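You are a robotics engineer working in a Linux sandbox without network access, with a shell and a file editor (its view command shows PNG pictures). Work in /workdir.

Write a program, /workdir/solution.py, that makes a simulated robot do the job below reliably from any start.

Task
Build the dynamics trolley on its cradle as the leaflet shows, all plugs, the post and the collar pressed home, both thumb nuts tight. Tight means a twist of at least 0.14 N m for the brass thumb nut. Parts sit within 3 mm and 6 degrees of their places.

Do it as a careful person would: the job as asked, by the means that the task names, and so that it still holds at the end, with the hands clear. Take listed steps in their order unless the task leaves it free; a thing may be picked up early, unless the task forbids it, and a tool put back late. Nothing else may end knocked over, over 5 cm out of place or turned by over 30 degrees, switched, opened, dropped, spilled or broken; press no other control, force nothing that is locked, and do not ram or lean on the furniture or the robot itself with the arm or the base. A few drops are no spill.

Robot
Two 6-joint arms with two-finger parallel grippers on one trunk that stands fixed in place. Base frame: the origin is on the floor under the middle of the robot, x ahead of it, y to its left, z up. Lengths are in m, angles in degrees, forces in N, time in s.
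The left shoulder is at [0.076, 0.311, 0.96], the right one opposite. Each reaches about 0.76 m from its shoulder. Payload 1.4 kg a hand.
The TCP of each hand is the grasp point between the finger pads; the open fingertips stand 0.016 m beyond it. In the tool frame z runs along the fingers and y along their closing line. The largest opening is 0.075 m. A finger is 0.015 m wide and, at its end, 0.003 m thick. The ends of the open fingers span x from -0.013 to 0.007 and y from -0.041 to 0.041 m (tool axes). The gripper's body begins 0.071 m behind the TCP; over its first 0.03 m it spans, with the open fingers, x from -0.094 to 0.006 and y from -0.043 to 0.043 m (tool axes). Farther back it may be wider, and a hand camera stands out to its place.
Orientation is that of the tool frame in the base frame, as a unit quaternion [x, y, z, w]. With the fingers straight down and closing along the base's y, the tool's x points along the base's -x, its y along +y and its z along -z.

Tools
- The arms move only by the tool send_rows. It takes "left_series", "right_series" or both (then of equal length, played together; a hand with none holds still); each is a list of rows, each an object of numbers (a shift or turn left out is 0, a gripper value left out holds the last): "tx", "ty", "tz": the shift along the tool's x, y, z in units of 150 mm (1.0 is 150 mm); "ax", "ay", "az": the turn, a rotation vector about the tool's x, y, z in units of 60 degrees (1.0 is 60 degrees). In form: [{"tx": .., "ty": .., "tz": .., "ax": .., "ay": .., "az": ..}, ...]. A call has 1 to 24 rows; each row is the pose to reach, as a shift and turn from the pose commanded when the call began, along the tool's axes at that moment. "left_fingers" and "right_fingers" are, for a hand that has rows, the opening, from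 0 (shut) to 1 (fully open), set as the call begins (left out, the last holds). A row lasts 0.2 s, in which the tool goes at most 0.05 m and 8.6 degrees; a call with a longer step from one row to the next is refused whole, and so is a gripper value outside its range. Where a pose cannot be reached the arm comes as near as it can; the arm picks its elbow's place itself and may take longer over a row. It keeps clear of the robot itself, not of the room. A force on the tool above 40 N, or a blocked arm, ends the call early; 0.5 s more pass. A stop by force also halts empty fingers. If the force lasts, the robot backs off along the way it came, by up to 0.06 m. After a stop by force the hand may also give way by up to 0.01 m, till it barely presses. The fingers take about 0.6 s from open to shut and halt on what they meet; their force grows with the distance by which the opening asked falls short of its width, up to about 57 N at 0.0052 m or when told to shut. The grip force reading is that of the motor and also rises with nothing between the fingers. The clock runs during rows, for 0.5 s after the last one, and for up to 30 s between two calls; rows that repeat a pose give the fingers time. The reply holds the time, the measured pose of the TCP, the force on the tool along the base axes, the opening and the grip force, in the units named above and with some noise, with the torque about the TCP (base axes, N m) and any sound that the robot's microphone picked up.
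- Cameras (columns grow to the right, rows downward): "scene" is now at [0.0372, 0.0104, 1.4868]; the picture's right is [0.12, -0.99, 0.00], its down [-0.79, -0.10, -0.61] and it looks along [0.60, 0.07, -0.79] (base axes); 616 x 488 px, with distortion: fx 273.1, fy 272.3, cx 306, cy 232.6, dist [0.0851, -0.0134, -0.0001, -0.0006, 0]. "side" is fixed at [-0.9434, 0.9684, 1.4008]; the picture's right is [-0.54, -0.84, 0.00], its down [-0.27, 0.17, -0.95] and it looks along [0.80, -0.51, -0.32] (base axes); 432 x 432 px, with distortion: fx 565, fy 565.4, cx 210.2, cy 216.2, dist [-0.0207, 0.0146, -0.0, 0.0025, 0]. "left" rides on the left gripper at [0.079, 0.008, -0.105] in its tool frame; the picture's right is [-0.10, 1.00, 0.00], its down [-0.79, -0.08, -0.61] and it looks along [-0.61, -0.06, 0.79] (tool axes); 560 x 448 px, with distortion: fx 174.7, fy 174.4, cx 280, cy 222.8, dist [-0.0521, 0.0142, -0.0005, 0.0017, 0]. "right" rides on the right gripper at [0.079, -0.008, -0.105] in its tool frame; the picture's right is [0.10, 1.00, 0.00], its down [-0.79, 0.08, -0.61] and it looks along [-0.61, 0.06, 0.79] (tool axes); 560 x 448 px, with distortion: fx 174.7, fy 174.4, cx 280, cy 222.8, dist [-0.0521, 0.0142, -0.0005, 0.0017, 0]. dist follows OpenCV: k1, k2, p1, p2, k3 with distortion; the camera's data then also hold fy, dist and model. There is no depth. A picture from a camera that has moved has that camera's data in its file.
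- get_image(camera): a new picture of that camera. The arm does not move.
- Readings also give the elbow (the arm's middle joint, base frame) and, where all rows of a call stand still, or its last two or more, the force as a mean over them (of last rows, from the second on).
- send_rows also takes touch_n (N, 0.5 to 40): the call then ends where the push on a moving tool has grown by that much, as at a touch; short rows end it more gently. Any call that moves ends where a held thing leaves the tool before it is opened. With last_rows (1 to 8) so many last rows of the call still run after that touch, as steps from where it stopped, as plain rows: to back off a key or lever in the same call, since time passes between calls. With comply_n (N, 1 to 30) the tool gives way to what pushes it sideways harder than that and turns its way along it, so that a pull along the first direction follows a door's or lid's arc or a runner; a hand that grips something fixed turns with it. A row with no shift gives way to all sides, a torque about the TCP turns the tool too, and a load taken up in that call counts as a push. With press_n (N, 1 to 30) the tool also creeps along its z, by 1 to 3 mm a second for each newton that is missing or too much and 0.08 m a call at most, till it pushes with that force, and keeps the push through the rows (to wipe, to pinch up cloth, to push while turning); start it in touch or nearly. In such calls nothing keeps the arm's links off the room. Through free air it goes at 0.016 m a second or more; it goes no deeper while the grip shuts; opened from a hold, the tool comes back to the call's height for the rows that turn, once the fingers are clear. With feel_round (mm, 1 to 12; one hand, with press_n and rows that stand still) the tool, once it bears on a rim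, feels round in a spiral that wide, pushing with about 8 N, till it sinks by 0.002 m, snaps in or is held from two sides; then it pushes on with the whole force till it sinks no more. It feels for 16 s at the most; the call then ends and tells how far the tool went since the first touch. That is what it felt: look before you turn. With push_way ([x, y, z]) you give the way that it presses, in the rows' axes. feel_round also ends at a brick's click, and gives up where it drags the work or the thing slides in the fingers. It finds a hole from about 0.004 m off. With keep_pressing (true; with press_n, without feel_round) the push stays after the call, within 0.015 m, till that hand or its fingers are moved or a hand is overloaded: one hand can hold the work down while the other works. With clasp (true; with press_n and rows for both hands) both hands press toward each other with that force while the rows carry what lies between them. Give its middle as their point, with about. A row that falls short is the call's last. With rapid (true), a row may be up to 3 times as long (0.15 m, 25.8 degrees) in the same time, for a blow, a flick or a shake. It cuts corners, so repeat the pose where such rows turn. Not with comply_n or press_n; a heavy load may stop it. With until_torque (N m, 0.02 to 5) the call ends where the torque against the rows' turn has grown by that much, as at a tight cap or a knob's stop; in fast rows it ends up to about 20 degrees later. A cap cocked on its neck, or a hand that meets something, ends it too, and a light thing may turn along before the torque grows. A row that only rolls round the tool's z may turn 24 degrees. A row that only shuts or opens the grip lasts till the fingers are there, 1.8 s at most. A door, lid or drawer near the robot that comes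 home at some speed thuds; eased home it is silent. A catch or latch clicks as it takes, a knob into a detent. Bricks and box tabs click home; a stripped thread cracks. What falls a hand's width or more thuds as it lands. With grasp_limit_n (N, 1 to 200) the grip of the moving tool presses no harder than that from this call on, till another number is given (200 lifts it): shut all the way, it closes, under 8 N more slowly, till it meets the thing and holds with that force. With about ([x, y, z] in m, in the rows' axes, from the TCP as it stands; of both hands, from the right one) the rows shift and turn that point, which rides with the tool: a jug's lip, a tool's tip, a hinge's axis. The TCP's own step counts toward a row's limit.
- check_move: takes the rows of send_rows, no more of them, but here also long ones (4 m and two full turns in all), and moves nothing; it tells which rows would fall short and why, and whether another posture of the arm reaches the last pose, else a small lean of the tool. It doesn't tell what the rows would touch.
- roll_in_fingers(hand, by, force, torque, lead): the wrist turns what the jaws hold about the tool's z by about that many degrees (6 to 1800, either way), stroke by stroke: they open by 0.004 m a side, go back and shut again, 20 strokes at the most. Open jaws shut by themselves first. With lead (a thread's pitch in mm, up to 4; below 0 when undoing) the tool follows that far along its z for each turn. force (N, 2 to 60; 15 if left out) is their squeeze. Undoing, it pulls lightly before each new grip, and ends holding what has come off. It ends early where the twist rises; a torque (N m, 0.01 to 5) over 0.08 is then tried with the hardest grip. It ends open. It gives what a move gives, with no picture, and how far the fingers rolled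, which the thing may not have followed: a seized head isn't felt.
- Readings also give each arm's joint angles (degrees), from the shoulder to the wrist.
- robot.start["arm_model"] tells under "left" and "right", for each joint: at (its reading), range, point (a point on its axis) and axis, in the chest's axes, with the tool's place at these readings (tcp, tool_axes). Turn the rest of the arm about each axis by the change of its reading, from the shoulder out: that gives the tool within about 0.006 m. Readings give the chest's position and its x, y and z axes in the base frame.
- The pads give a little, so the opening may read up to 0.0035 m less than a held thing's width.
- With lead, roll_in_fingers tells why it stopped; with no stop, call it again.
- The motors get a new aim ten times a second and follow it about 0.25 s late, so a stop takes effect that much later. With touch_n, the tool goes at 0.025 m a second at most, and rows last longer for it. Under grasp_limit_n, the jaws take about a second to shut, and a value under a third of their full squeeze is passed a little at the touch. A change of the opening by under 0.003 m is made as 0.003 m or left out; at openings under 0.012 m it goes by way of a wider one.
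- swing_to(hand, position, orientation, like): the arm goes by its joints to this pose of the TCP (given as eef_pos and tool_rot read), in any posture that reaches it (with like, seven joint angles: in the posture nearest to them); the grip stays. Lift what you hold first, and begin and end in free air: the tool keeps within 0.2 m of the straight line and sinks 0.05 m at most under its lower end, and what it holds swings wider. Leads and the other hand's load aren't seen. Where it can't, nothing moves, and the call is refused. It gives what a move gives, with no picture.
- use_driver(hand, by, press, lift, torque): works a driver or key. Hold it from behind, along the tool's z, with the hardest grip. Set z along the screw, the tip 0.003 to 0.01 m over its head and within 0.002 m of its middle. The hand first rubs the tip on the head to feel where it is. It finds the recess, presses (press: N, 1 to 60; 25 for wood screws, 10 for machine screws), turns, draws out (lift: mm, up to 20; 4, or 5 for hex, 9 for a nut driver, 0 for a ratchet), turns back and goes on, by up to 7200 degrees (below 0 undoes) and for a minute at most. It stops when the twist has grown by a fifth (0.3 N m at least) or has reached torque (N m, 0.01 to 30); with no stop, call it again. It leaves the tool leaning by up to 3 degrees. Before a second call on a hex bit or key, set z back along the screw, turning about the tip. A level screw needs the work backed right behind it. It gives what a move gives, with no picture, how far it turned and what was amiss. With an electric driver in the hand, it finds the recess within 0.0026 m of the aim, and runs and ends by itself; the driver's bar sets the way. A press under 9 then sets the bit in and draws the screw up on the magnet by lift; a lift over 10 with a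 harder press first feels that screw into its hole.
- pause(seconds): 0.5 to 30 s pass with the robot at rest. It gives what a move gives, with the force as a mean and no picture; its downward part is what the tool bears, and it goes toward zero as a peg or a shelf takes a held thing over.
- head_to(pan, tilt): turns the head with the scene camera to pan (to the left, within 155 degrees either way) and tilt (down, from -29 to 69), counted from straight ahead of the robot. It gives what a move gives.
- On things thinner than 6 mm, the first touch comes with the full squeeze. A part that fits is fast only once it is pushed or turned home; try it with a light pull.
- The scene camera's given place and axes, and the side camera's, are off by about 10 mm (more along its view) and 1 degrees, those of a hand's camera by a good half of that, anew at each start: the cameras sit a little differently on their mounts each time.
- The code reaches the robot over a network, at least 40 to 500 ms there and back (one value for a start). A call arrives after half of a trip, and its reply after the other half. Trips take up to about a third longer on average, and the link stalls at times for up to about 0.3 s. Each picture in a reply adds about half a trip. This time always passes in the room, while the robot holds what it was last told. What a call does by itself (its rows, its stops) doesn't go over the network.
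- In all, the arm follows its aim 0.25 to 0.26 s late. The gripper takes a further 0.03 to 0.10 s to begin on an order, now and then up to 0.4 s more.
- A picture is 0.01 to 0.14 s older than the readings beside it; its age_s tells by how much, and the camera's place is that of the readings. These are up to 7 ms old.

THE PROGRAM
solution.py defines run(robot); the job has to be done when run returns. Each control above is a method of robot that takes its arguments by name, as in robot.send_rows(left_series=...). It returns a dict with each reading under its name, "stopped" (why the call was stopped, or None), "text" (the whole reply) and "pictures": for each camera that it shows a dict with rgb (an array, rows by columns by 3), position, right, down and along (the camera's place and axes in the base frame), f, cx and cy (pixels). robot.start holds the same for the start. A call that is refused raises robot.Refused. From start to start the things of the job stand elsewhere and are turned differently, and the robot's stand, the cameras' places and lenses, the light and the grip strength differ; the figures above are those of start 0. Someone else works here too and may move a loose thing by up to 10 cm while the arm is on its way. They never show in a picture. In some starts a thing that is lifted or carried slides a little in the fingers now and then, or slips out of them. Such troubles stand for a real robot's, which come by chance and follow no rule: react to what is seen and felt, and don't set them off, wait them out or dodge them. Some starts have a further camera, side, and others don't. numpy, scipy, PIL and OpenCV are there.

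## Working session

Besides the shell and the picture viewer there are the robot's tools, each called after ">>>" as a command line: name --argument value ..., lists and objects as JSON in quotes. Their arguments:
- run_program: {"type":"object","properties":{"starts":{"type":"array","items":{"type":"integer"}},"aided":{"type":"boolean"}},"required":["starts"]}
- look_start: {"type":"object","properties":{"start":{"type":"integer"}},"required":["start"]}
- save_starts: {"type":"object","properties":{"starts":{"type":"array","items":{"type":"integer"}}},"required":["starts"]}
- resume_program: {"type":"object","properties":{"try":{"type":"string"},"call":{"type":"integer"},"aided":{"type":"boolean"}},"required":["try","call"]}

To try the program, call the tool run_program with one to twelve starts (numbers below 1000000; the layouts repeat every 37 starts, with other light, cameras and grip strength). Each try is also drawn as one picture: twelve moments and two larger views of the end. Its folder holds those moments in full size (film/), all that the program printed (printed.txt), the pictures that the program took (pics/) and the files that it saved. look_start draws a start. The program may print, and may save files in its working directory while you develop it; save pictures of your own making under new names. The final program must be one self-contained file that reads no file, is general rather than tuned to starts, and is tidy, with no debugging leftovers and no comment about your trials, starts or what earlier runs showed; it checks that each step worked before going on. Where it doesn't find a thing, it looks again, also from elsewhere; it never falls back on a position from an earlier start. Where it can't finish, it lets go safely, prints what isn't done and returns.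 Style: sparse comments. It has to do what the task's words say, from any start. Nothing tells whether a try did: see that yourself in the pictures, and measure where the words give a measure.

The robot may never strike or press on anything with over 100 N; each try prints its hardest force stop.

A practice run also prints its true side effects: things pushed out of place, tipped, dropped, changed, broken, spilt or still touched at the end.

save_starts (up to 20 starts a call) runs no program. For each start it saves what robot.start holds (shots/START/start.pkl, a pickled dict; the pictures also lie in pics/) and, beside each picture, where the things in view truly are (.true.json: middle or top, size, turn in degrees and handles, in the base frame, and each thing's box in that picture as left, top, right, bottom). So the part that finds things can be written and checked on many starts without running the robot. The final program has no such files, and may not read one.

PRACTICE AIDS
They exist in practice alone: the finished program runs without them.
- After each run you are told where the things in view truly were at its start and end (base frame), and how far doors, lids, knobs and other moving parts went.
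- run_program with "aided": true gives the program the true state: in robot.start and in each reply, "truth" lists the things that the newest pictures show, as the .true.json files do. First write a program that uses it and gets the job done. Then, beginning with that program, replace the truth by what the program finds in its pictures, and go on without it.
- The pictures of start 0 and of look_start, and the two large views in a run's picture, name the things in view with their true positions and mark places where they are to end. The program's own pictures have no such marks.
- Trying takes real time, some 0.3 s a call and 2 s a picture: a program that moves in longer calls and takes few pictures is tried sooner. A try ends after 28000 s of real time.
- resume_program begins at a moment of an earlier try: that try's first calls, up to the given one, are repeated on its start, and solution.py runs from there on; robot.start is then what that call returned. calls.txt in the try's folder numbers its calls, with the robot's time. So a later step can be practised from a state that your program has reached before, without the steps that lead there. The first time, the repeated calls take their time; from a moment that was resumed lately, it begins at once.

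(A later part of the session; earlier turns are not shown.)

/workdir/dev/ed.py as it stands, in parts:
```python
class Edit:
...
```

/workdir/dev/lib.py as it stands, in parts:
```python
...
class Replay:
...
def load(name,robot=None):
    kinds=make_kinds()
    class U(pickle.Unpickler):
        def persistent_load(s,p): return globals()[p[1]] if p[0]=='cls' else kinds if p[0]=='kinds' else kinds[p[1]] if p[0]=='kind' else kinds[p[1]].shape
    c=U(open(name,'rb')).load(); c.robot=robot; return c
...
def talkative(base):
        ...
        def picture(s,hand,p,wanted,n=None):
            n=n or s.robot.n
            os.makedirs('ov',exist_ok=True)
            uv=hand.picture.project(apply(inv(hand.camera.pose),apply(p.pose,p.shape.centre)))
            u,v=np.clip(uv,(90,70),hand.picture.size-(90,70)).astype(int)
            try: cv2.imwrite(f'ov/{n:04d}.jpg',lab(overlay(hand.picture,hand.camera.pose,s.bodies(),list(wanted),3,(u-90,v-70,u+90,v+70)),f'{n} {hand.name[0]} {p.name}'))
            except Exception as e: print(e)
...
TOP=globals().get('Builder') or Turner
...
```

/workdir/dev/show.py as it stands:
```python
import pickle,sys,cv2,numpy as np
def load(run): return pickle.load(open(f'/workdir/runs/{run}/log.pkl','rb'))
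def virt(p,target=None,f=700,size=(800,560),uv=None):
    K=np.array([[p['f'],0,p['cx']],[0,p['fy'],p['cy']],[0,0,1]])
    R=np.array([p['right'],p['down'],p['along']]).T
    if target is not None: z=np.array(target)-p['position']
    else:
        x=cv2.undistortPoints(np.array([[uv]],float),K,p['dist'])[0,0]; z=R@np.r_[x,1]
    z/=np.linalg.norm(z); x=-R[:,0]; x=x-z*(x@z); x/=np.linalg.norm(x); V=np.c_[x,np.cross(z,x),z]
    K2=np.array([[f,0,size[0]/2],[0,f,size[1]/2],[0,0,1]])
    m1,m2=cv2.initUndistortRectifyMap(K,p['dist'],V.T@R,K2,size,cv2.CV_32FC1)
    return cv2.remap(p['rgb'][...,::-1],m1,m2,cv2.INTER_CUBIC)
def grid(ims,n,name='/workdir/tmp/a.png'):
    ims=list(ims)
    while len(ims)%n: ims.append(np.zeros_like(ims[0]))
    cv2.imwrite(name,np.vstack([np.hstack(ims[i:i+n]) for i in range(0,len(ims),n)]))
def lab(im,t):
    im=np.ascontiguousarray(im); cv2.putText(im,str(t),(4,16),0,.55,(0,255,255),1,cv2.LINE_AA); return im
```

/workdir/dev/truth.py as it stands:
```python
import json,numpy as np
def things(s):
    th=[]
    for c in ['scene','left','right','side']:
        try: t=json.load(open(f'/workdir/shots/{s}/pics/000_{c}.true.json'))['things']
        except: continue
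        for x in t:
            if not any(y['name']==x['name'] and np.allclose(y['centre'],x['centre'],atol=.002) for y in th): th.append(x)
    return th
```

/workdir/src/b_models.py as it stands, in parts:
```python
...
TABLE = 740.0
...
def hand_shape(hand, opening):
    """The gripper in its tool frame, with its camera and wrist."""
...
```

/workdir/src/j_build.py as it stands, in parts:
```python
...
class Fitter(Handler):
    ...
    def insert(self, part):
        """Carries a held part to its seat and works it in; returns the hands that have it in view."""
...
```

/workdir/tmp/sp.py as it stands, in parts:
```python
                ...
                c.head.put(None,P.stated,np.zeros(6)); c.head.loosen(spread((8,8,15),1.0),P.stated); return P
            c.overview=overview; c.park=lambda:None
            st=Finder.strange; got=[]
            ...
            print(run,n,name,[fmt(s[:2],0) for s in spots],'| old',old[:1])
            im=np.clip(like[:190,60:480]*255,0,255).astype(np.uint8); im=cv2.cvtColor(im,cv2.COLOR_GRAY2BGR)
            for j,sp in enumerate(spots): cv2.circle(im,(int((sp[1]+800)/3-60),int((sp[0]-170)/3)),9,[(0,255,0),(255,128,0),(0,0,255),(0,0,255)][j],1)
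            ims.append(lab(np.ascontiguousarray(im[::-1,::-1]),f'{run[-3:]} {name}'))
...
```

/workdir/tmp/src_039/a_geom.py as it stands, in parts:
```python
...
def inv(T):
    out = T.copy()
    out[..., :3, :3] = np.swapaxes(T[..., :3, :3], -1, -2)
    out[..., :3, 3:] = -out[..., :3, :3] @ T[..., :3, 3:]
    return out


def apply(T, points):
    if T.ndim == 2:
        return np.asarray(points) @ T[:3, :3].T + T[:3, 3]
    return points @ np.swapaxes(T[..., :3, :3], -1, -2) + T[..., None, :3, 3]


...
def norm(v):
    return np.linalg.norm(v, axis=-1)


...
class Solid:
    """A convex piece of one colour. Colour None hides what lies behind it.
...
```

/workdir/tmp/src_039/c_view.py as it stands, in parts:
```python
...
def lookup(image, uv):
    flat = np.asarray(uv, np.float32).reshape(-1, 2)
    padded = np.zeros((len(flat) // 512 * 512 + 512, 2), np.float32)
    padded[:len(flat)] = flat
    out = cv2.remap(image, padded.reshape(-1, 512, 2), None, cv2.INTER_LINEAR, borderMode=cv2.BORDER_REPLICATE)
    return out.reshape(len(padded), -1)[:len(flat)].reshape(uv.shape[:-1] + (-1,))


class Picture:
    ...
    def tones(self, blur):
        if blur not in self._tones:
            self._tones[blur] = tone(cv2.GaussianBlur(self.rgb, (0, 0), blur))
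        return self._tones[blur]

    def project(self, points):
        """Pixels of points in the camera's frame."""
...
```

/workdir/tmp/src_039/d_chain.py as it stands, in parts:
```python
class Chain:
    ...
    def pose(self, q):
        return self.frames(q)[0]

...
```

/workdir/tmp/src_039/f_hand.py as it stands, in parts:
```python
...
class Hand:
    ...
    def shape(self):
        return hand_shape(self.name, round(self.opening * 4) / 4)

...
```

```bash
cd /workdir && cat src/g_cell.py; grep -n "TROUBLE\|inspect\|DONE" runs/039_start246/log.txt | cut -c1-170 | head -40
```

```text
class Trouble(Exception):
    """A step did not work as meant."""


FAULTS = Trouble, ArithmeticError, ValueError, cv2.error


class Cell:
    """The robot and what it knows of the table: looking, clearances and moves."""

    def __init__(self, robot):
        self.robot, self.belief = robot, Belief()
        self.hands = [Hand(self.belief, name, robot.start) for name in HANDS]
        top, others = room_shapes(520, 0)
        self.table = Body(self.belief, 'table', top, None, at(z=TABLE), spread((0, 0, 1.5), 0))
        self.room = Body(self.belief, 'room', others, None, np.eye(4), np.zeros(6))
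        self.head = Body(self.belief, 'scene', None, None, np.eye(4), np.zeros(6))
        self.things, self.current = [], None

    def other(self, hand):
        return self.hands[hand is self.hands[0]]

    def bodies(self):
        return self.hands + self.things + [self.table, self.room]

    def take_picture(self, hand):
        name = hand.name if hand else 'scene'
        picture = Picture(self.robot.get_image(camera=name)['pictures'][name])
        if hand:
            hand.moved_to(hand.chain.solve(picture.stated @ inv(hand.mount)))
            hand.picture = picture
        return picture

    def look(self, hand, *wanted):
        """Takes a picture with a hand's camera; returns how well each wanted body shows in it."""
        picture = self.take_picture(hand)
        if not hand.held and hand.opening > 20:
            self.belief.fit(picture, hand.camera, self.bodies(), [hand])
        return self.belief.see(picture, hand.camera, self.bodies(), wanted)

    def gaps(self, tools, points, limit, ignore=()):
        """For each tool pose, the least distance of points in its frame to the things around."""
        if len(tools) > 500:
            points = np.broadcast_to(points, (len(tools), *points.shape[-2:]))
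            return np.concatenate([self.gaps(tools[k:k + 500], points[k:k + 500], limit, ignore) for k in range(0, len(tools), 500)])
        world = apply(tools, points)
        best = np.full(world.shape[:-2], float(limit))
        low, high = world.reshape(-1, 3).min(0), world.reshape(-1, 3).max(0)
        for body in self.things + [self.table, self.room]:
            if body not in ignore and body.parent not in self.hands:
                T = body.pose
                corners = apply(T, body.shape.corners)
                if (corners.min(0) - limit < high).all() and (corners.max(0) + limit > low).all():
                    best = np.minimum(best, body.shape.distance(apply(inv(T), world), limit).min(-1))
        return best

    def load_points(self, hand):
        points = hand_points(hand.name, hand.opening)
        return np.vstack([points, apply(hand.held.local, hand.held.shape.skin(5))]) if hand.held else points

    def arms_gap(self, hand, q, other_q, limit, links_only=False):
        """The least distance between the two arms, with what they hold."""
        other = self.other(hand)
        mine, theirs = hand.spheres(q), other.spheres(other_q)
        T, U = hand.pose_at(q), other.pose_at(other_q)
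        best = min(limit, norm(mine[:, None] - theirs).min() - 84)
        for arm, tool, balls in ((hand, T, theirs), (other, U, mine)):
            best = min(best, arm.shape.distance(apply(inv(tool), balls), limit + 42).min() - 42)
        if not links_only and norm(T[:3, 3] - U[:3, 3]) < 480:
            points = apply(inv(U) @ T, self.load_points(hand))
            best = min(best, other.shape.distance(points, limit).min())
            if other.held:
                best = min(best, other.held.shape.distance(apply(inv(other.held.local), points), limit).min())
        return best

    def clearance(self, hand, path, limit):
        links = self.room.shape.distance(np.array([hand.spheres(q)[4:] for q in path]), limit + 50).min(1) - 50
        return np.minimum(links, self.gaps(np.array([hand.pose_at(q) for q in path]), self.load_points(hand), limit))

    def is_free(self, hand, path, margin):
        """Whether a path keeps a margin to everything, or draws clear of what is closer at its ends."""
        other = self.other(hand).q
        tips = np.array([apply(hand.pose_at(q), [(0, 0, 30), (90, 0, -110), (-90, 0, -80)]) for q in path])
        run = np.r_[0, np.cumsum(norm(np.diff(tips, axis=0)).max(1) + 1e-6)]

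        def keeps(gap, limit, spacing):
            along = np.linspace(0, run[-1], int(run[-1] / spacing) + 2)
            gaps = gap(np.array([np.interp(along, run, joint) for joint in path.T]).T, limit)
            ends = np.minimum(gaps[0] + 0.25 * np.maximum(along - 25, 0), gaps[-1] + 0.25 * np.maximum(along[::-1] - 25, 0))
            return (gaps >= np.minimum(ends, limit) - 1.5).all()

        return (hand.chain.room(path, EASE).min() > min(hand.chain.room(path[0], EASE), 0) - 0.5
                and all(keeps(functools.partial(self.clearance, hand), margin, spacing) for spacing in (40, 9))
                and keeps(lambda qs, limit: np.array([self.arms_gap(hand, q, other, limit) for q in qs]), margin + 10, 22))

    def call(self, control, **arguments):
        try:
            reply = control(**arguments)
        except self.robot.Refused as refusal:
            raise Trouble(f'a move was refused: {refusal}') from None
        if self.current and 'snap' in (reply.get('heard') or ''):
            self.current.snapped = True
        for hand in self.hands:
            hand.read(reply)
        return reply

    def send(self, hand, aims, opening=None, **options):
        """Plays joint aims as rows."""
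        if not np.isfinite(aims).all():
            raise Trouble(f'the {hand.name} arm cannot reach')
        scale = np.repeat([150, np.pi / 3], 3)
        if opening is not None:
            hand.asked = float(np.clip(opening, 0, 75))
            options[hand.name + '_fingers'] = hand.asked / 75
        rows, last = [], hand.aim
        low, high = hand.chain.bounds(21)
        for aim in np.clip(aims, low + 0.005, high - 0.005):
            d = unstep(inv(hand.chain.pose(last)) @ hand.chain.pose(aim))
            count = int(max(norm(d[:3]) / 42, np.degrees(norm(d[3:])) / 7.8)) + 1
            rows += list(np.linspace(last, aim, count + 1)[1:])
            last = aim
        for first in range(0, len(rows), 24):
            back, part = inv(hand.chain.pose(hand.aim)), rows[first:first + 24]
            series = [dict(zip(('tx', 'ty', 'tz', 'ax', 'ay', 'az'), (unstep(back @ hand.chain.pose(q)) / scale).tolist()))
                      for q in part]
            reply = self.call(self.robot.send_rows, **{hand.name + '_series': series}, **options)
            hand.aim = part[-1]
            if reply['stopped']:
                for each in self.hands:
                    each.aim, each.synced = each.q, False
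                hand.emptied = 'left the tool' in reply['stopped']
                raise Trouble(f'the {hand.name} arm stopped: {reply["stopped"]}')
            if 'out of reach' in reply['text']:
                hand.synced = False
                raise Trouble(f'the {hand.name} arm fell short')
        return reply

    def relax(self, hand, opening=None, **options):
        """Takes the load off the joints where they stand, and works the fingers."""
        self.send(hand, [hand.q + hand.bias] * 2, opening, **options)

    def follow(self, hand, path, rest=1, free=True, **options):
        """Draws the joints along a path; in free air their friction is learnt from where they end."""
        before, last = hand.q, path[-2] if len(path) > 1 else hand.q
        if np.abs(path[-1] - last).max() > np.radians(2):
            path = path[:-1] + [last + (path[-1] - last) * share for share in (0.5, 0.75, 0.9, 1)]
        aims = hand.lead(path)
        self.send(hand, aims + aims[-1:] * rest, **options)
        goal = hand.pose_at(path[-1])
        if free and hand.synced and (norm(goal[:3, 3] - hand.pose[:3, 3]) > 20 or angle(goal, hand.pose) > 5):
            hand.synced = False
            raise Trouble(f'the {hand.name} arm is held up')
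        pull = (hand.aim - hand.bias - path[-1]) / hand.friction(path[-1])
        moved = (np.abs(pull) > 0.99) & (np.abs(hand.q - before) > np.radians(0.1))
        miss = np.clip(path[-1] - hand.q, -0.008, 0.008) * moved * (free and hand.q[2] > np.radians(48))
        hand.drag = np.clip(hand.drag + 0.15 * miss * pull, 0.001, 0.02)
        hand.trim = hand.trim + 0.12 * miss

    def slide(self, hand, T, pace=12.0, **options):
        """Moves the tool in a straight line, as far as the arm allows."""
        start = hand.pose
        count = int(max(norm(T[:3, 3] - start[:3, 3]), 3 * angle(start, T)) / pace) + 1
        self.follow(hand, [hand.nearest(blend(start, T, (k + 1) / count)) for k in range(count)], **options)

    def route(self, hand, goal, detours=27, margin=22):
        """A free path of the joints to the goal, or None."""
        def raised(q, height):
            for lift in (height, height / 2, 0):
                T = at(z=lift) @ hand.pose_at(q)
                if lift == 0 or hand.room(T) > 0:
                    return hand.joints(T)

        def backed(q):
            T = hand.pose_at(q) @ at(z=-70)
            return hand.joints(T) if hand.room(T) > 0 else q

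        tops = [[raised(hand.q, h), raised(goal, h)] for h in (60, 140)] + [[backed(hand.q), backed(goal)]]
        ways = [[]] + tops + [[a, hand.home, b] for a, b in tops]
        ways += [[tops[k % 3][0], (hand.q + goal + hand.home) / 3 + self.belief.random.normal(0, 0.3, 6), tops[k // 3 % 3][1]]
                 for k in range(detours)]
        for way in ways:
            path = [hand.q]
            for q in way + [goal]:
                A, B = hand.pose_at(path[-1]), hand.pose_at(q)
                size = max(norm(A[:3, 3] - B[:3, 3]) / 28, angle(A, B) / 6, np.degrees(np.abs(q - path[-1]).max()) / 6)
                path += list(np.linspace(path[-1], q, int(size) + 2)[1:])
            if self.is_free(hand, np.array(path), margin):
                return path[1:]
        return None

    def travel(self, hand, goal, opening=None, shoo=True):
        """Goes to a pose or to joint angles through free air; shoo sends the other arm out of the way if need be."""
        if goal.ndim == 2:
            pose, goal = goal, hand.nearest(goal)
            if norm((hand.pose_at(goal) - pose)[:3, 3]) > 15:
                raise Trouble(f'the {hand.name} arm cannot reach')
        other = self.other(hand)
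        path = self.route(hand, goal) if not shoo or self.arms_gap(hand, goal, other.q, 22) >= 22 else None
        if path is None and shoo and np.abs(other.q - other.home).max() > 0.1:
            away = self.route(other, other.home) or self.route(other, other.home, margin=9)
            if away:
                self.follow(other, away)
            path = self.route(hand, goal)
        path = path or self.route(hand, goal, margin=9)
        if path is None:
            raise Trouble(f'the {hand.name} arm has no free way')
        self.follow(hand, path, opening=opening)
        if not hand.synced and min(self.clearance(hand, [hand.q], 25)[0], self.arms_gap(hand, hand.q, other.q, 25)) >= 20:
            self.swing(hand, goal)

    def swing(self, hand, q):
        """An absolute move, after which the commanded pose is known again."""
        T = hand.chain.pose(q)
        self.call(self.robot.swing_to, hand=hand.name, position=(T[:3, 3] / 1000).tolist(),
                  orientation=Rotation.from_matrix(T[:3, :3]).as_quat().tolist(), like=np.insert(np.degrees(q), 2, 0).tolist())
        hand.aim, hand.synced = q, True

    def settle(self, hand, T, point, slack, tries=7):
        """Creeps to the pose till a point that rides with the tool is within slack; returns the miss in slacks.

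        Its miss is counted after the shoulder alone has brought it to the right height."""
        local = apply(inv(T), point)
        for left in range(tries, -1, -1):
            now = hand.pose
            J = hand.jacobian(apply(now, local))
            weights = np.eye(6)
            weights[:2, 2] = -J[:2, 1] / J[2, 1]
            weights /= slack[:, None]
            miss = weights @ np.r_[point - apply(now, local), rotvec(T[:3, :3] @ now[:3, :3].T)]
            size = max(norm(miss[:2]), np.abs(miss[2:]).max())
            if size < 1 or not left:
                return size
            # Each joint that moves may stick or jump, so as few as possible do.
            options = []
            for use in itertools.product((False, True), repeat=6):
                A = weights @ J * use
                change = np.linalg.solve(A.T @ A + np.eye(6) * 300, A.T @ miss)
                if any(use) and hand.chain.room(hand.q + change, EASE) > min(hand.chain.room(hand.q, EASE), 1) - 0.1:
                    scatter = np.hypot(hand.SCATTER, 0.25 * change)
                    options.append((((miss - A @ change) ** 2).sum() + ((A * scatter) ** 2).sum(), change))
            if not options:
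                return size
            self.jog(hand, min(options, key=lambda option: option[0])[1])

    def jog(self, hand, change):
        """Moves joints by a little. Small steps are made as short pulses, which do not overshoot."""
        way, size, before = np.sign(change), np.abs(change), hand.q
        rest = hand.q + hand.bias
        pulsed = (size < np.radians(0.45)) & (np.arange(6) > 0)
        first = rest + way * (hand.friction(hand.q) + np.where(pulsed, hand.stiction + 1.6 * size, size))
        then = np.where(pulsed, rest + change, first)
        self.send(hand, [np.where(way != 0, aim, hand.aim) for aim in (first, then)])
        short = np.clip(size - (hand.q - before) * way, -0.004, 0.004) * np.abs(way)
        hand.stiction = np.clip(hand.stiction + 0.8 * short * pulsed, -0.003, 0.012)
        hand.drag = np.clip(hand.drag + 0.4 * short * ~pulsed * (short < 0.7 * size), 0.001, 0.02)

    def push_aim(self, hand, force, point):
        load = hand.jacobian(point)[:3].T @ force / hand.STIFFNESS
        return hand.q + hand.bias + load + np.sign(load) * np.minimum(np.abs(load), hand.friction(hand.q))

    def push(self, hand, force, point):
        """Leans on what the hand touches, with a force at a point."""
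        goal = self.push_aim(hand, force, point)
        count = int(np.degrees(np.abs(goal - hand.aim).max()) / 4) + 1
        self.send(hand, list(np.linspace(hand.aim, goal, count + 1)[1:]) + [goal])
22:#51 104s DONE 0 wheel set cpu 13
40:#81 156s DONE 1 wheel set cpu 21
60:#124 228s DONE 2 ballast cpu 27
64:#132 246s inspect keeper [245.0 175.0 758.0] 1.01 [239.5 174.8 747.7][50.7 92.1 93.6]
88:#203 360s DONE 3 keeper cpu 39
92:#210 378s inspect keeper [278.0 100.0 758.0] 1.28 [278.5 106.3 748.3][89.6 14.7 17.6]
115:#284 496s DONE 4 keeper cpu 55
133:#338 582s DONE 5 tow eye cpu 61
150:#391 667s DONE 6 buffer cpu 68
168:#429 735s DONE 7 deck cpu 76
171:#431 740s TROUBLE Trouble the nut is not where it was approach1839<grasp1842<pick_up2492<bring2523<fit2597<act2746
175:#447 770s TROUBLE Trouble the nut was not found search1521<refind1536<bring2520<fit2597<act2746
177:#457 782s TROUBLE Trouble the nut was not found search1521<refind1536<bring2520<fit2597<act2746
179:#467 794s TROUBLE Trouble the nut was not found search1521<refind1536<bring2520<fit2597<act2746
181:#477 805s TROUBLE Trouble the nut was not found search1521<refind1536<bring2520<fit2597<act2746
183:#487 816s TROUBLE Trouble the nut was not found search1521<refind1536<bring2520<fit2597<act2746
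185:#497 828s TROUBLE Trouble the nut was not found search1521<refind1536<bring2520<fit2597<act2746
187:#507 840s TROUBLE Trouble the nut was not found search1521<refind1536<bring2520<fit2597<act2746
189:#517 851s TROUBLE Trouble the nut was not found search1521<refind1536<bring2520<fit2597<act2746
```

```bash
cd /workdir/tmp && cat > t1.py <<'E'
import sys; sys.path.insert(0,'/workdir/dev')
from lib import *
Dev=talkative(TOP); Solid.glint=0
for d in sorted(glob.glob('/workdir/runs/039_*')):
    f=sorted(glob.glob(d+'/s[0-9]*.pkl'),key=lambda f:int(os.path.basename(f)[1:-4]))
    print(os.path.basename(d),[round(load(x).table.pose[2,3]-TABLE,2) for x in f[:12:4]])
E
OMP_NUM_THREADS=1 python3 t1.py; grep -n "def room_shapes" -A16 ../src/b_models.py; grep -n "def hand_shape" -B2 -A28 ../src/b_models.py
```

```text
039_start225 [np.float64(0.03), np.float64(-0.52), np.float64(-0.64)]
039_start235 [np.float64(-0.29), np.float64(0.01), np.float64(-0.1)]
039_start241 [np.float64(-0.46), np.float64(-0.04), np.float64(-0.07)]
039_start242 [np.float64(0.02), np.float64(-0.48), np.float64(-0.54)]
039_start244 [np.float64(-0.52), np.float64(-0.22), np.float64(-0.27)]
039_start246 [np.float64(-0.3), np.float64(-0.81)]
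039_start247 [np.float64(-0.11), np.float64(0.23), np.float64(0.28)]
039_start249 [np.float64(0.22), np.float64(0.13), np.float64(0.04)]
039_start250 [np.float64(-0.37), np.float64(-0.07), np.float64(-0.09)]
039_start251 [np.float64(0.28), np.float64(0.52), np.float64(0.67)]
039_start254 [np.float64(0.01), np.float64(0.03)]
039_start258 [np.float64(-0.02), np.float64(0.09), np.float64(0.12)]
14:def room_shapes(x, y):
15-    """The table top and what stands around it, for a cradle at x, y."""
16-    top = box((x - 243, x + 555), (y - 733, y + 800), (-30, 0), GREY, drawn=False)
17-    others = [box((-400, 163), 420, (600, 885), (70, 68, 70), drawn=False),
18-              box((-500, 2500), 2500, (-10, 0), (80, 80, 82), drawn=False),
19-              box((x + 560, x + 570), 2500, (0, 2500), WALL, drawn=False),
20-              box((-500, 1300), (y - 745, y - 733), (0, 2500), WALL, drawn=False),
21-              box((-500, 1300), (2000, 2010), (0, 2500), WALL, drawn=False),
22-              Solid([(x + d, y + s * 270, TABLE + z) for d, z in ((165, 0), (330, 0), (230, 260), (330, 260)) for s in BOTH],
23-                    (215, 208, 195), drawn=False),
24-              box((x + 25, x + 285), (y + 495, y + 780), (TABLE, TABLE + 50), None)]
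25-    return Shape(top), Shape(*others)
26-
27-
28-def cradle_shape():
29-    solids = [box(147.7, 58.5, (0, 15.5), PLATE), box(130, 24.6, (15.5, 35.1), BROWN)]
30-    for s in BOTH:
50-
51-@functools.lru_cache(64)
52:def hand_shape(hand, opening):
53-    """The gripper in its tool frame, with its camera and wrist."""
54-    levels = [(16, 5.8, -4.7, -0.25, 2.4), (6, 6.2, -15.6, -0.05, 3.9), (-4, 5, -23.7, 0.2, 6.5),
55-              (-16, 6.5, -35.4, 1.1, 8.6), (-30, 6, -47, 1.7, 15), (-50, 6.5, -80, 2, 28)]
56-    side = 7.8 if hand == 'left' else -7.8
57-    solids = [box((-94, 7), 44, (-102, -57), None), rod(2, (-44, 0), (-205, -102), 33, None),
58-              box((-12, 74), (side - 5, side + 5), (-120, -109), None),
59-              box((73, 100), (side - 13, side + 13), (-129, -106), None)]
60-    for s in BOTH:
61-        rings = [[(x, s * (opening / 2 + y), z) for x, y in ((front, face), (front, out), (back, face), (back, 0.4 * face + 0.6 * out))]
62-                 for z, front, back, face, out in levels]
63-        solids += [Solid(rings[k] + rings[k + 1], FINGER, drawn=k < 4) for k in range(5)]
64-        solids.append(box((-92, 7), (s * (opening / 2 + 2), s * (opening / 2 + 29)), (-70, -50), None))
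65-    return Shape(*solids)
66-
67-
68-@functools.lru_cache(None)
69-def hand_skin(hand, fine):
70-    """Points on the shut gripper, and the side to which each goes as it opens."""
71-    shape = hand_shape(hand, 20)
72-    frame, fingers = Shape(*shape.solids[:4]), Shape(*shape.solids[4:])
73-    if fine:
74-        tips, rest = fingers.skin(2.5), fingers.skin(6)
75-        points = [frame.skin(11), tips[tips[:, 2] > -6], rest[rest[:, 2] <= -6]]
76-    else:
77-        corners = np.unique(fingers.corners, axis=0)
78-        points = [Shape(shape.solids[0], shape.solids[3]).corners, corners[np.isin(corners[:, 2], (16, 6, -16, -50))]]
79-    side = np.r_[np.zeros(len(points[0])), np.sign(np.vstack(points[1:])[:, 1])][:, None] * EY
80-    return np.vstack(points) - 10 * side, side
```

```bash
cd /workdir && cat dev/ed.py && cat > tmp/e61.py <<'E'
import sys; sys.path.insert(0,'/workdir/dev')
from ed import Edit
e=Edit('h')
e('''        for body, pose in zip(self.things, poses):
            for T in (pose, body.pose) if norm((pose - body.pose)[:3, 3]) > 8 else ():
                hull = cv2.convexHull(picture.project(apply(inv(self.head.pose) @ T, body.shape.corners)).astype(np.int32))
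                cv2.polylines(cv2.fillConvexPoly(change, hull, 0), [hull], True, 0, 5)
        return change
''','''        known = [apply(hand.pose, hand_shape(hand.name, 90).corners[-170:]) for hand in self.hands]
        for body, pose in zip(self.things, poses):
            known += [apply(T, body.shape.corners) for T in (pose, body.pose) if norm((pose - body.pose)[:3, 3]) > 8]
        for corners in known:
            hull = cv2.convexHull(picture.project(apply(inv(self.head.pose), corners)).astype(np.int32))
            cv2.polylines(cv2.fillConvexPoly(change, hull, 0), [hull], True, 0, 5)
        return change
''')
e("grid), 30) < 19)","grid), 30) < 24)")
E
python3 tmp/e61.py; cd tmp; OMP_NUM_THREADS=1 python3 - <<'E'
import sys; sys.path.insert(0,'/workdir/dev')
from lib import *
s=hand_shape('left',90); print(len(s.corners),[len(x.corners) for x in s.solids])
E
```

```text
class Edit:
    def __init__(s,f): s.f='/workdir/'+(f if '/' in f else [x for x in ('src/'+y for y in __import__('os').listdir('/workdir/src')) if x.startswith('src/'+f+'_')][0]); s.s=open(s.f).read()
    def __call__(s,a,b):
        assert a in s.s,a
        s.s=s.s.replace(a,b); open(s.f,'w').write(s.s); return s
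    def between(s,a,b,new):
        i=s.s.index(a); j=s.s.index(b,i) if b else len(s.s); s.s=s.s[:i]+new+s.s[j:]; open(s.f,'w').write(s.s); return s
184 [8, 64, 8, 8, 8, 8, 8, 8, 8, 8, 8, 8, 8, 8, 8, 8]
```

```bash
cd /workdir/tmp && sed -i 's/hand_shape(hand.name, 90).corners\[-170:\]/hand_shape(hand.name, 90).corners/' ../src/h_find.py && sed -i 's/c.overview=overview; c.park=lambda:None/c.overview=overview; c.park=lambda:None\n            for h in c.hands: h.read(L[n][2])/' sp.py && OMP_NUM_THREADS=1 python3 sp.py 1 2>&1 | cut -c1-170 | tail -40
```

```text
036_start148 128 ballast ['[545 472]', '[520 526]', '[458 433]', '[374 433]'] | old ['ballast [536.0 544.0 758.0] True [509.0 508.9 776.3][29.1 -111.8 -109']
036_start148 184 keeper ['[539 469]', '[429 379]', '[509 469]', '[371 433]'] | old ['keeper [320.0 448.0 758.0] True [314.5 452.1 747.4][62.4 76.3 75.9]']
036_start148 278 keeper ['[317 442]', '[368 382]', '[323 472]', '[317 412]'] | old ['keeper [380.0 295.0 758.0] True [381.9 304.1 749.0][91.6 5.9 5.4]']
036_start149 258 keeper ['[398 349]', '[301 207]', '[290 337]', '[383 262]'] | old ['keeper [251.0 178.0 758.0] True [244.5 180.4 748.1][75.3 53.3 55.8]']
036_start149 529 nut ['[311 -323]', '[311 -290]', '[248 172]', '[314 -353]'] | old ['nut [311.0 -320.0 758.0] True [307.8 -315.7 762.6][0.5 0.5 38.4]']
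036_start151 159 keeper ['[464 484]', '[418 340]', '[530 442]', '[365 394]'] | old ['keeper [287.0 379.0 758.0] True [297.9 384.0 747.3][67.9 -72.3 -66.0]']
036_start151 267 keeper ['[293 373]', '[357 343]', '[293 343]', '[290 403]'] | old ['keeper [404.0 574.0 758.0] True [409.0 572.2 747.5][7.1 -125.6 -124.1']
036_start153 355 keeper ['[530 271]', '[472 156]', '[374 259]', '[446 280]'] | old ['keeper [308.0 337.0 758.0] True [315.8 336.8 747.9][38.4 -100.0 -104.']
036_start155 164 keeper ['[401 430]', '[358 286]', '[302 337]', '[446 385]'] | old ['keeper [254.0 235.0 758.0] True [251.0 232.3 747.3][50.8 94.9 92.3]']
036_start155 241 keeper ['[254 226]', '[298 285]', '[398 427]', '[302 334]'] | old ['keeper [344.0 229.0 758.0] True [349.0 223.7 748.7][12.7 -112.3 -125.']
037_start188 208 ballast ['[524 415]', '[510 488]', '[521 385]', '[539 442]'] | old ['ballast [524.0 427.0 758.0] False [0.0 -0.0 -1260.2][-0.0 -0.0 -0.0]']
037_start197 202 keeper ['[434 439]', '[336 294]', '[419 349]', '[341 346]'] | old ['keeper [332.0 229.0 758.0] True [328.1 234.9 749.0][88.5 21.6 22.4]']
037_start203 194 keeper ['[470 358]', '[350 230]', '[440 268]', '[356 280]'] | old ['keeper [347.0 166.0 758.0] True [350.7 160.0 749.2][1.1 -122.5 -126.8']
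037_start205 333 keeper ['[449 343]', '[423 291]', '[470 433]', '[536 388]'] | old ['keeper [311.0 478.0 758.0] True [318.1 483.3 747.6][62.6 -71.7 -72.2]']
037_start208 221 keeper ['[362 454]', '[323 312]', '[266 361]', '[344 367]'] | old ['keeper [344.0 256.0 758.0] True [345.8 249.1 748.2][-89.2 -11.6 11.9]']
037_start216 363 buffer ['[554 -305]', '[583 -286]', '[578 -323]', '[584 -293]'] | old ['buffer [581.0 -293.0 758.0] True [565.3 -283.3 770.2][14.7 17.4 -82.6']
037_start219 279 keeper ['[572 415]', '[465 315]', '[542 412]', '[407 364]'] | old ['keeper [335.0 352.0 758.0] True [343.2 353.2 747.8][72.0 -67.6 -67.0]']
039_start225 170 keeper ['[467 484]', '[419 340]', '[530 439]', '[500 436]'] | old ['keeper [293.0 379.0 758.0] 0.85 [299.8 383.3 747.3][70.9 -72.5 -68.0]']
039_start225 295 keeper ['[296 373]', '[360 343]', '[296 343]', '[296 403]'] | old ['keeper [410.0 574.0 758.0] 1.33 [412.1 570.9 748.9][7.3 -128.4 -124.7']
039_start235 1647 post ['[293 -758]', '[337 -520]', '[296 -788]', '[299 -200]'] | old ['post [785.0 -149.0 758.0] 0.00 [796.6 -164.8 745.5][-58.6 -69.2 -20.8']
039_start241 374 keeper ['[434 364]', '[389 225]', '[479 319]', '[335 274]'] | old ['keeper [275.0 253.0 758.0] 1.31 [270.2 255.9 746.6][62.7 81.3 78.8]']
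039_start242 259 keeper ['[533 388]', '[421 291]', '[362 343]', '[503 385]'] | old ['keeper [308.0 475.0 758.0] 0.93 [316.2 483.3 748.5][67.3 -70.7 -77.4]']
039_start244 194 keeper ['[392 433]', '[343 292]', '[290 346]', '[458 394]'] | old ['keeper [347.0 226.0 758.0] 1.13 [347.6 235.5 748.8][86.2 5.5 -1.3]']
039_start246 127 keeper ['[377 322]', '[359 184]', '[428 292]', '[278 304]'] | old ['keeper [245.0 175.0 758.0] 1.01 [239.5 174.8 747.7][50.7 92.1 93.6]']
039_start246 205 keeper ['[239 175]', '[298 174]', '[257 151]', '[278 301]'] | old ['keeper [278.0 100.0 758.0] 1.28 [278.5 106.3 748.3][89.6 14.7 17.6]']
039_start246 440 nut ['[353 -347]', '[317 -289]', '[377 -365]', '[278 97]'] | old []
039_start250 225 keeper ['[416 319]', '[310 181]', '[311 313]', '[431 280]'] | old ['keeper [413.0 391.0 758.0] 0.93 [416.4 400.1 749.3][88.3 1.4 -3.9]']
039_start251 319 keeper ['[464 331]', '[367 189]', '[365 238]', '[398 112]'] | old ['keeper [398.0 112.0 758.0] 1.23 [401.8 118.9 749.1][90.4 0.7 0.7]']
039_start254 376 deck ['[502 303]', '[615 275]', '[502 302]', '[502 302]'] | old ['deck [611.0 175.0 758.0] 0.50 [587.7 158.0 775.3][121.1 -131.4 5.6]']
```

View /workdir/tmp/a.png

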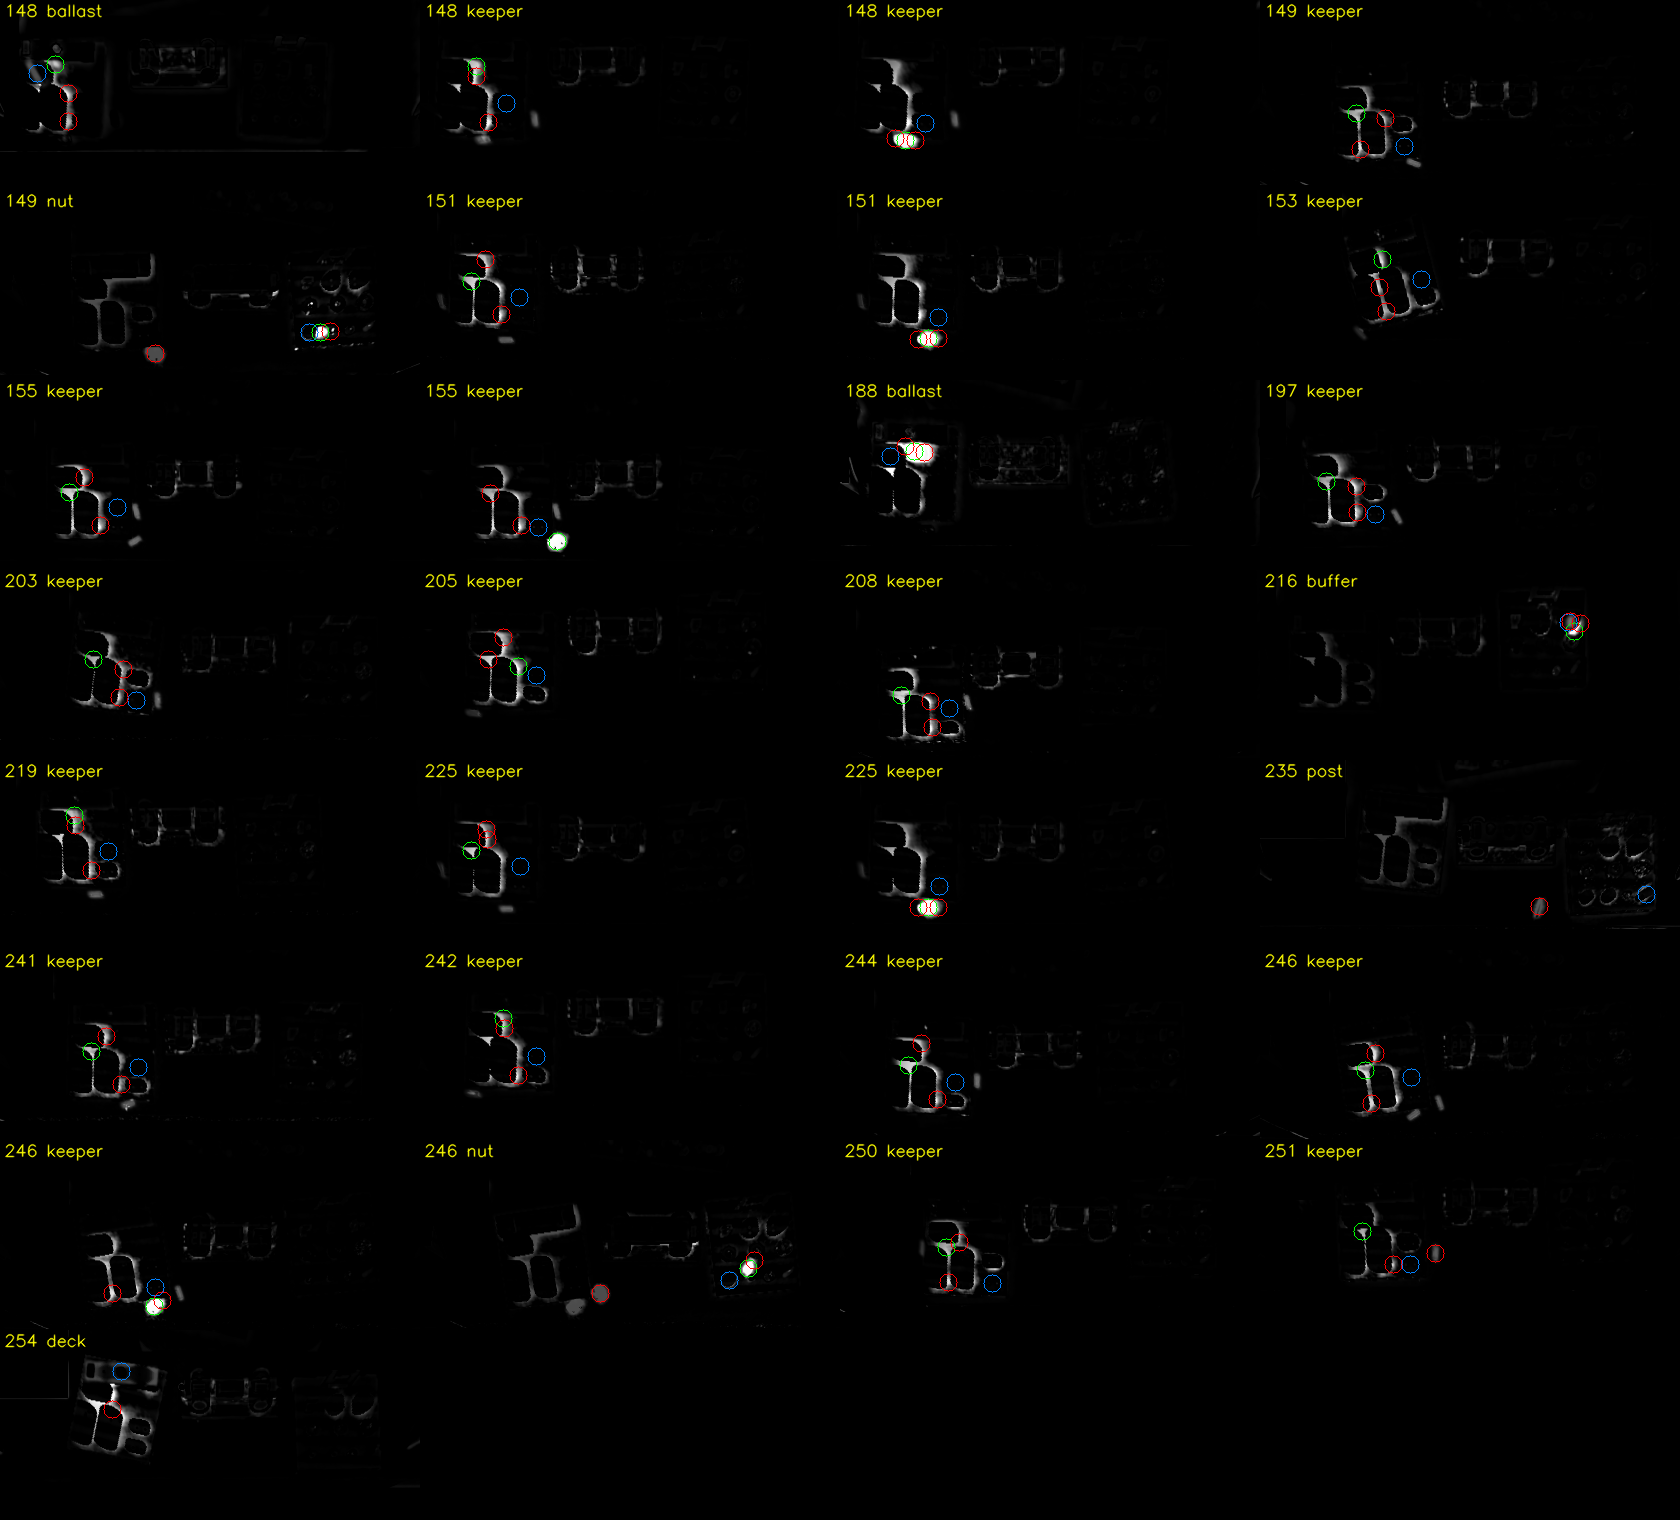

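```bash
cd /workdir && cat > tmp/e62.py <<'E'
import sys; sys.path.insert(0,'/workdir/dev')
from ed import Edit
e=Edit('h')
e('''        """How much each pixel has changed since such a picture, but for where known things have come or gone."""
        change = picture.tones(0.7) - tones
        change = np.clip(10 * norm(change - np.median(change, (0, 1))) - 0.3, 0, 1).astype(np.float32)
''','''        """How much each pixel has darkened or changed its hue since such a picture, but for where known things have come or gone."""
        change = picture.tones(0.7) - tones
        change = np.clip(10 * norm(np.minimum(change - np.median(change, (0, 1)), (0, 9, 9))) - 0.4, 0, 1).astype(np.float32)
''')
e("like = 0.5 * like + lookup(change,","like += 0.7 * lookup(change,")
E
python3 tmp/e62.py; cd tmp; sed -i 's/like\[:190,60:480\]/like[:190,0:500]/; s#(sp\[1\]+800)/3-60#(sp[1]+800)/3#' sp.py; OMP_NUM_THREADS=1 python3 sp.py 1 2>&1 | cut -c1-130 | tail -40
```

```text
036_start148 128 ballast ['[536 544]', '[520 526]', '[509 529]', '[593 469]'] | old ['ballast [536.0 544.0 758.0] True [509.0 508.
036_start148 184 keeper ['[320 448]', '[429 379]', '[380 292]', '[320 478]'] | old ['keeper [320.0 448.0 758.0] True [314.5 452.1 
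036_start148 278 keeper ['[320 448]', '[368 382]', '[380 295]', '[320 478]'] | old ['keeper [380.0 295.0 758.0] True [381.9 304.1 
036_start149 258 keeper ['[251 178]', '[301 207]', '[233 154]', '[425 -2]'] | old ['keeper [251.0 178.0 758.0] True [244.5 180.4 7
036_start149 529 nut ['[311 -323]', '[311 -290]', '[314 -353]', '[251 178]'] | old ['nut [311.0 -320.0 758.0] True [307.8 -315.7 7
036_start151 159 keeper ['[290 379]', '[418 340]', '[404 574]', '[503 157]'] | old ['keeper [287.0 379.0 758.0] True [297.9 384.0 
036_start151 267 keeper ['[290 379]', '[357 343]', '[290 409]', '[401 574]'] | old ['keeper [404.0 574.0 758.0] True [409.0 572.2 
036_start153 355 keeper ['[308 337]', '[472 156]', '[527 -50]'] | old ['keeper [308.0 337.0 758.0] True [315.8 336.8 747.9][38.4 -
036_start155 164 keeper ['[254 235]', '[358 286]', '[344 229]', '[374 232]'] | old ['keeper [254.0 235.0 758.0] True [251.0 232.3 
036_start155 241 keeper ['[254 232]', '[298 285]', '[344 229]', '[272 208]'] | old ['keeper [344.0 229.0 758.0] True [349.0 223.7 
037_start188 208 ballast ['[524 421]', '[510 488]', '[524 391]', '[497 406]'] | old ['ballast [524.0 427.0 758.0] False [0.0 -0.0 
037_start197 202 keeper ['[332 229]', '[336 294]', '[308 211]', '[473 112]'] | old ['keeper [332.0 229.0 758.0] True [328.1 234.9 
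037_start203 194 keeper ['[347 166]', '[350 230]', '[377 166]', '[317 163]'] | old ['keeper [347.0 166.0 758.0] True [350.7 160.0 
037_start205 333 keeper ['[308 472]', '[423 291]', '[311 502]'] | old ['keeper [311.0 478.0 758.0] True [318.1 483.3 747.6][62.6 -
037_start208 221 keeper ['[344 256]', '[323 312]', '[314 250]', '[422 124]'] | old ['keeper [344.0 256.0 758.0] True [345.8 249.1 
037_start216 363 buffer ['[581 -293]', '[583 -286]', '[551 -302]', '[575 -323]'] | old ['buffer [581.0 -293.0 758.0] True [565.3 -
037_start219 279 keeper ['[335 352]', '[465 315]', '[524 160]', '[332 322]'] | old ['keeper [335.0 352.0 758.0] True [343.2 353.2 
039_start225 170 keeper ['[293 379]', '[419 340]', '[413 574]', '[290 349]'] | old ['keeper [293.0 379.0 758.0] 0.85 [299.8 383.3 
039_start225 295 keeper ['[293 379]', '[360 343]', '[296 409]', '[290 349]'] | old ['keeper [410.0 574.0 758.0] 1.33 [412.1 570.9 
039_start235 1647 post ['[299 -200]', '[337 -520]', '[410 -656]', '[248 691]'] | old ['post [785.0 -149.0 758.0] 0.00 [796.6 -164.
039_start241 374 keeper ['[275 253]', '[389 225]', '[473 55]', '[272 283]'] | old ['keeper [275.0 253.0 758.0] 1.31 [270.2 255.9 7
039_start242 259 keeper ['[308 475]', '[421 291]'] | old ['keeper [308.0 475.0 758.0] 0.93 [316.2 483.3 748.5][67.3 -70.7 -77.4]']
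039_start244 194 keeper ['[347 226]', '[343 292]', '[317 226]'] | old ['keeper [347.0 226.0 758.0] 1.13 [347.6 235.5 748.8][86.2 5
039_start246 127 keeper ['[245 175]', '[359 184]', '[281 100]', '[227 199]'] | old ['keeper [245.0 175.0 758.0] 1.01 [239.5 174.8 
039_start246 205 keeper ['[242 178]', '[298 174]', '[278 100]', '[260 154]'] | old ['keeper [278.0 100.0 758.0] 1.28 [278.5 106.3 
039_start246 440 nut ['[353 -347]', '[317 -289]', '[377 -365]', '[323 -344]'] | old []
039_start250 225 keeper ['[413 391]', '[310 181]'] | old ['keeper [413.0 391.0 758.0] 0.93 [416.4 400.1 749.3][88.3 1.4 -3.9]']
039_start251 319 keeper ['[398 112]', '[367 189]', '[428 112]', '[368 112]'] | old ['keeper [398.0 112.0 758.0] 1.23 [401.8 118.9 
039_start254 376 deck ['[606 261]', '[615 275]', '[606 261]', '[607 268]'] | old ['deck [611.0 175.0 758.0] 0.50 [587.7 158.0 775.
```

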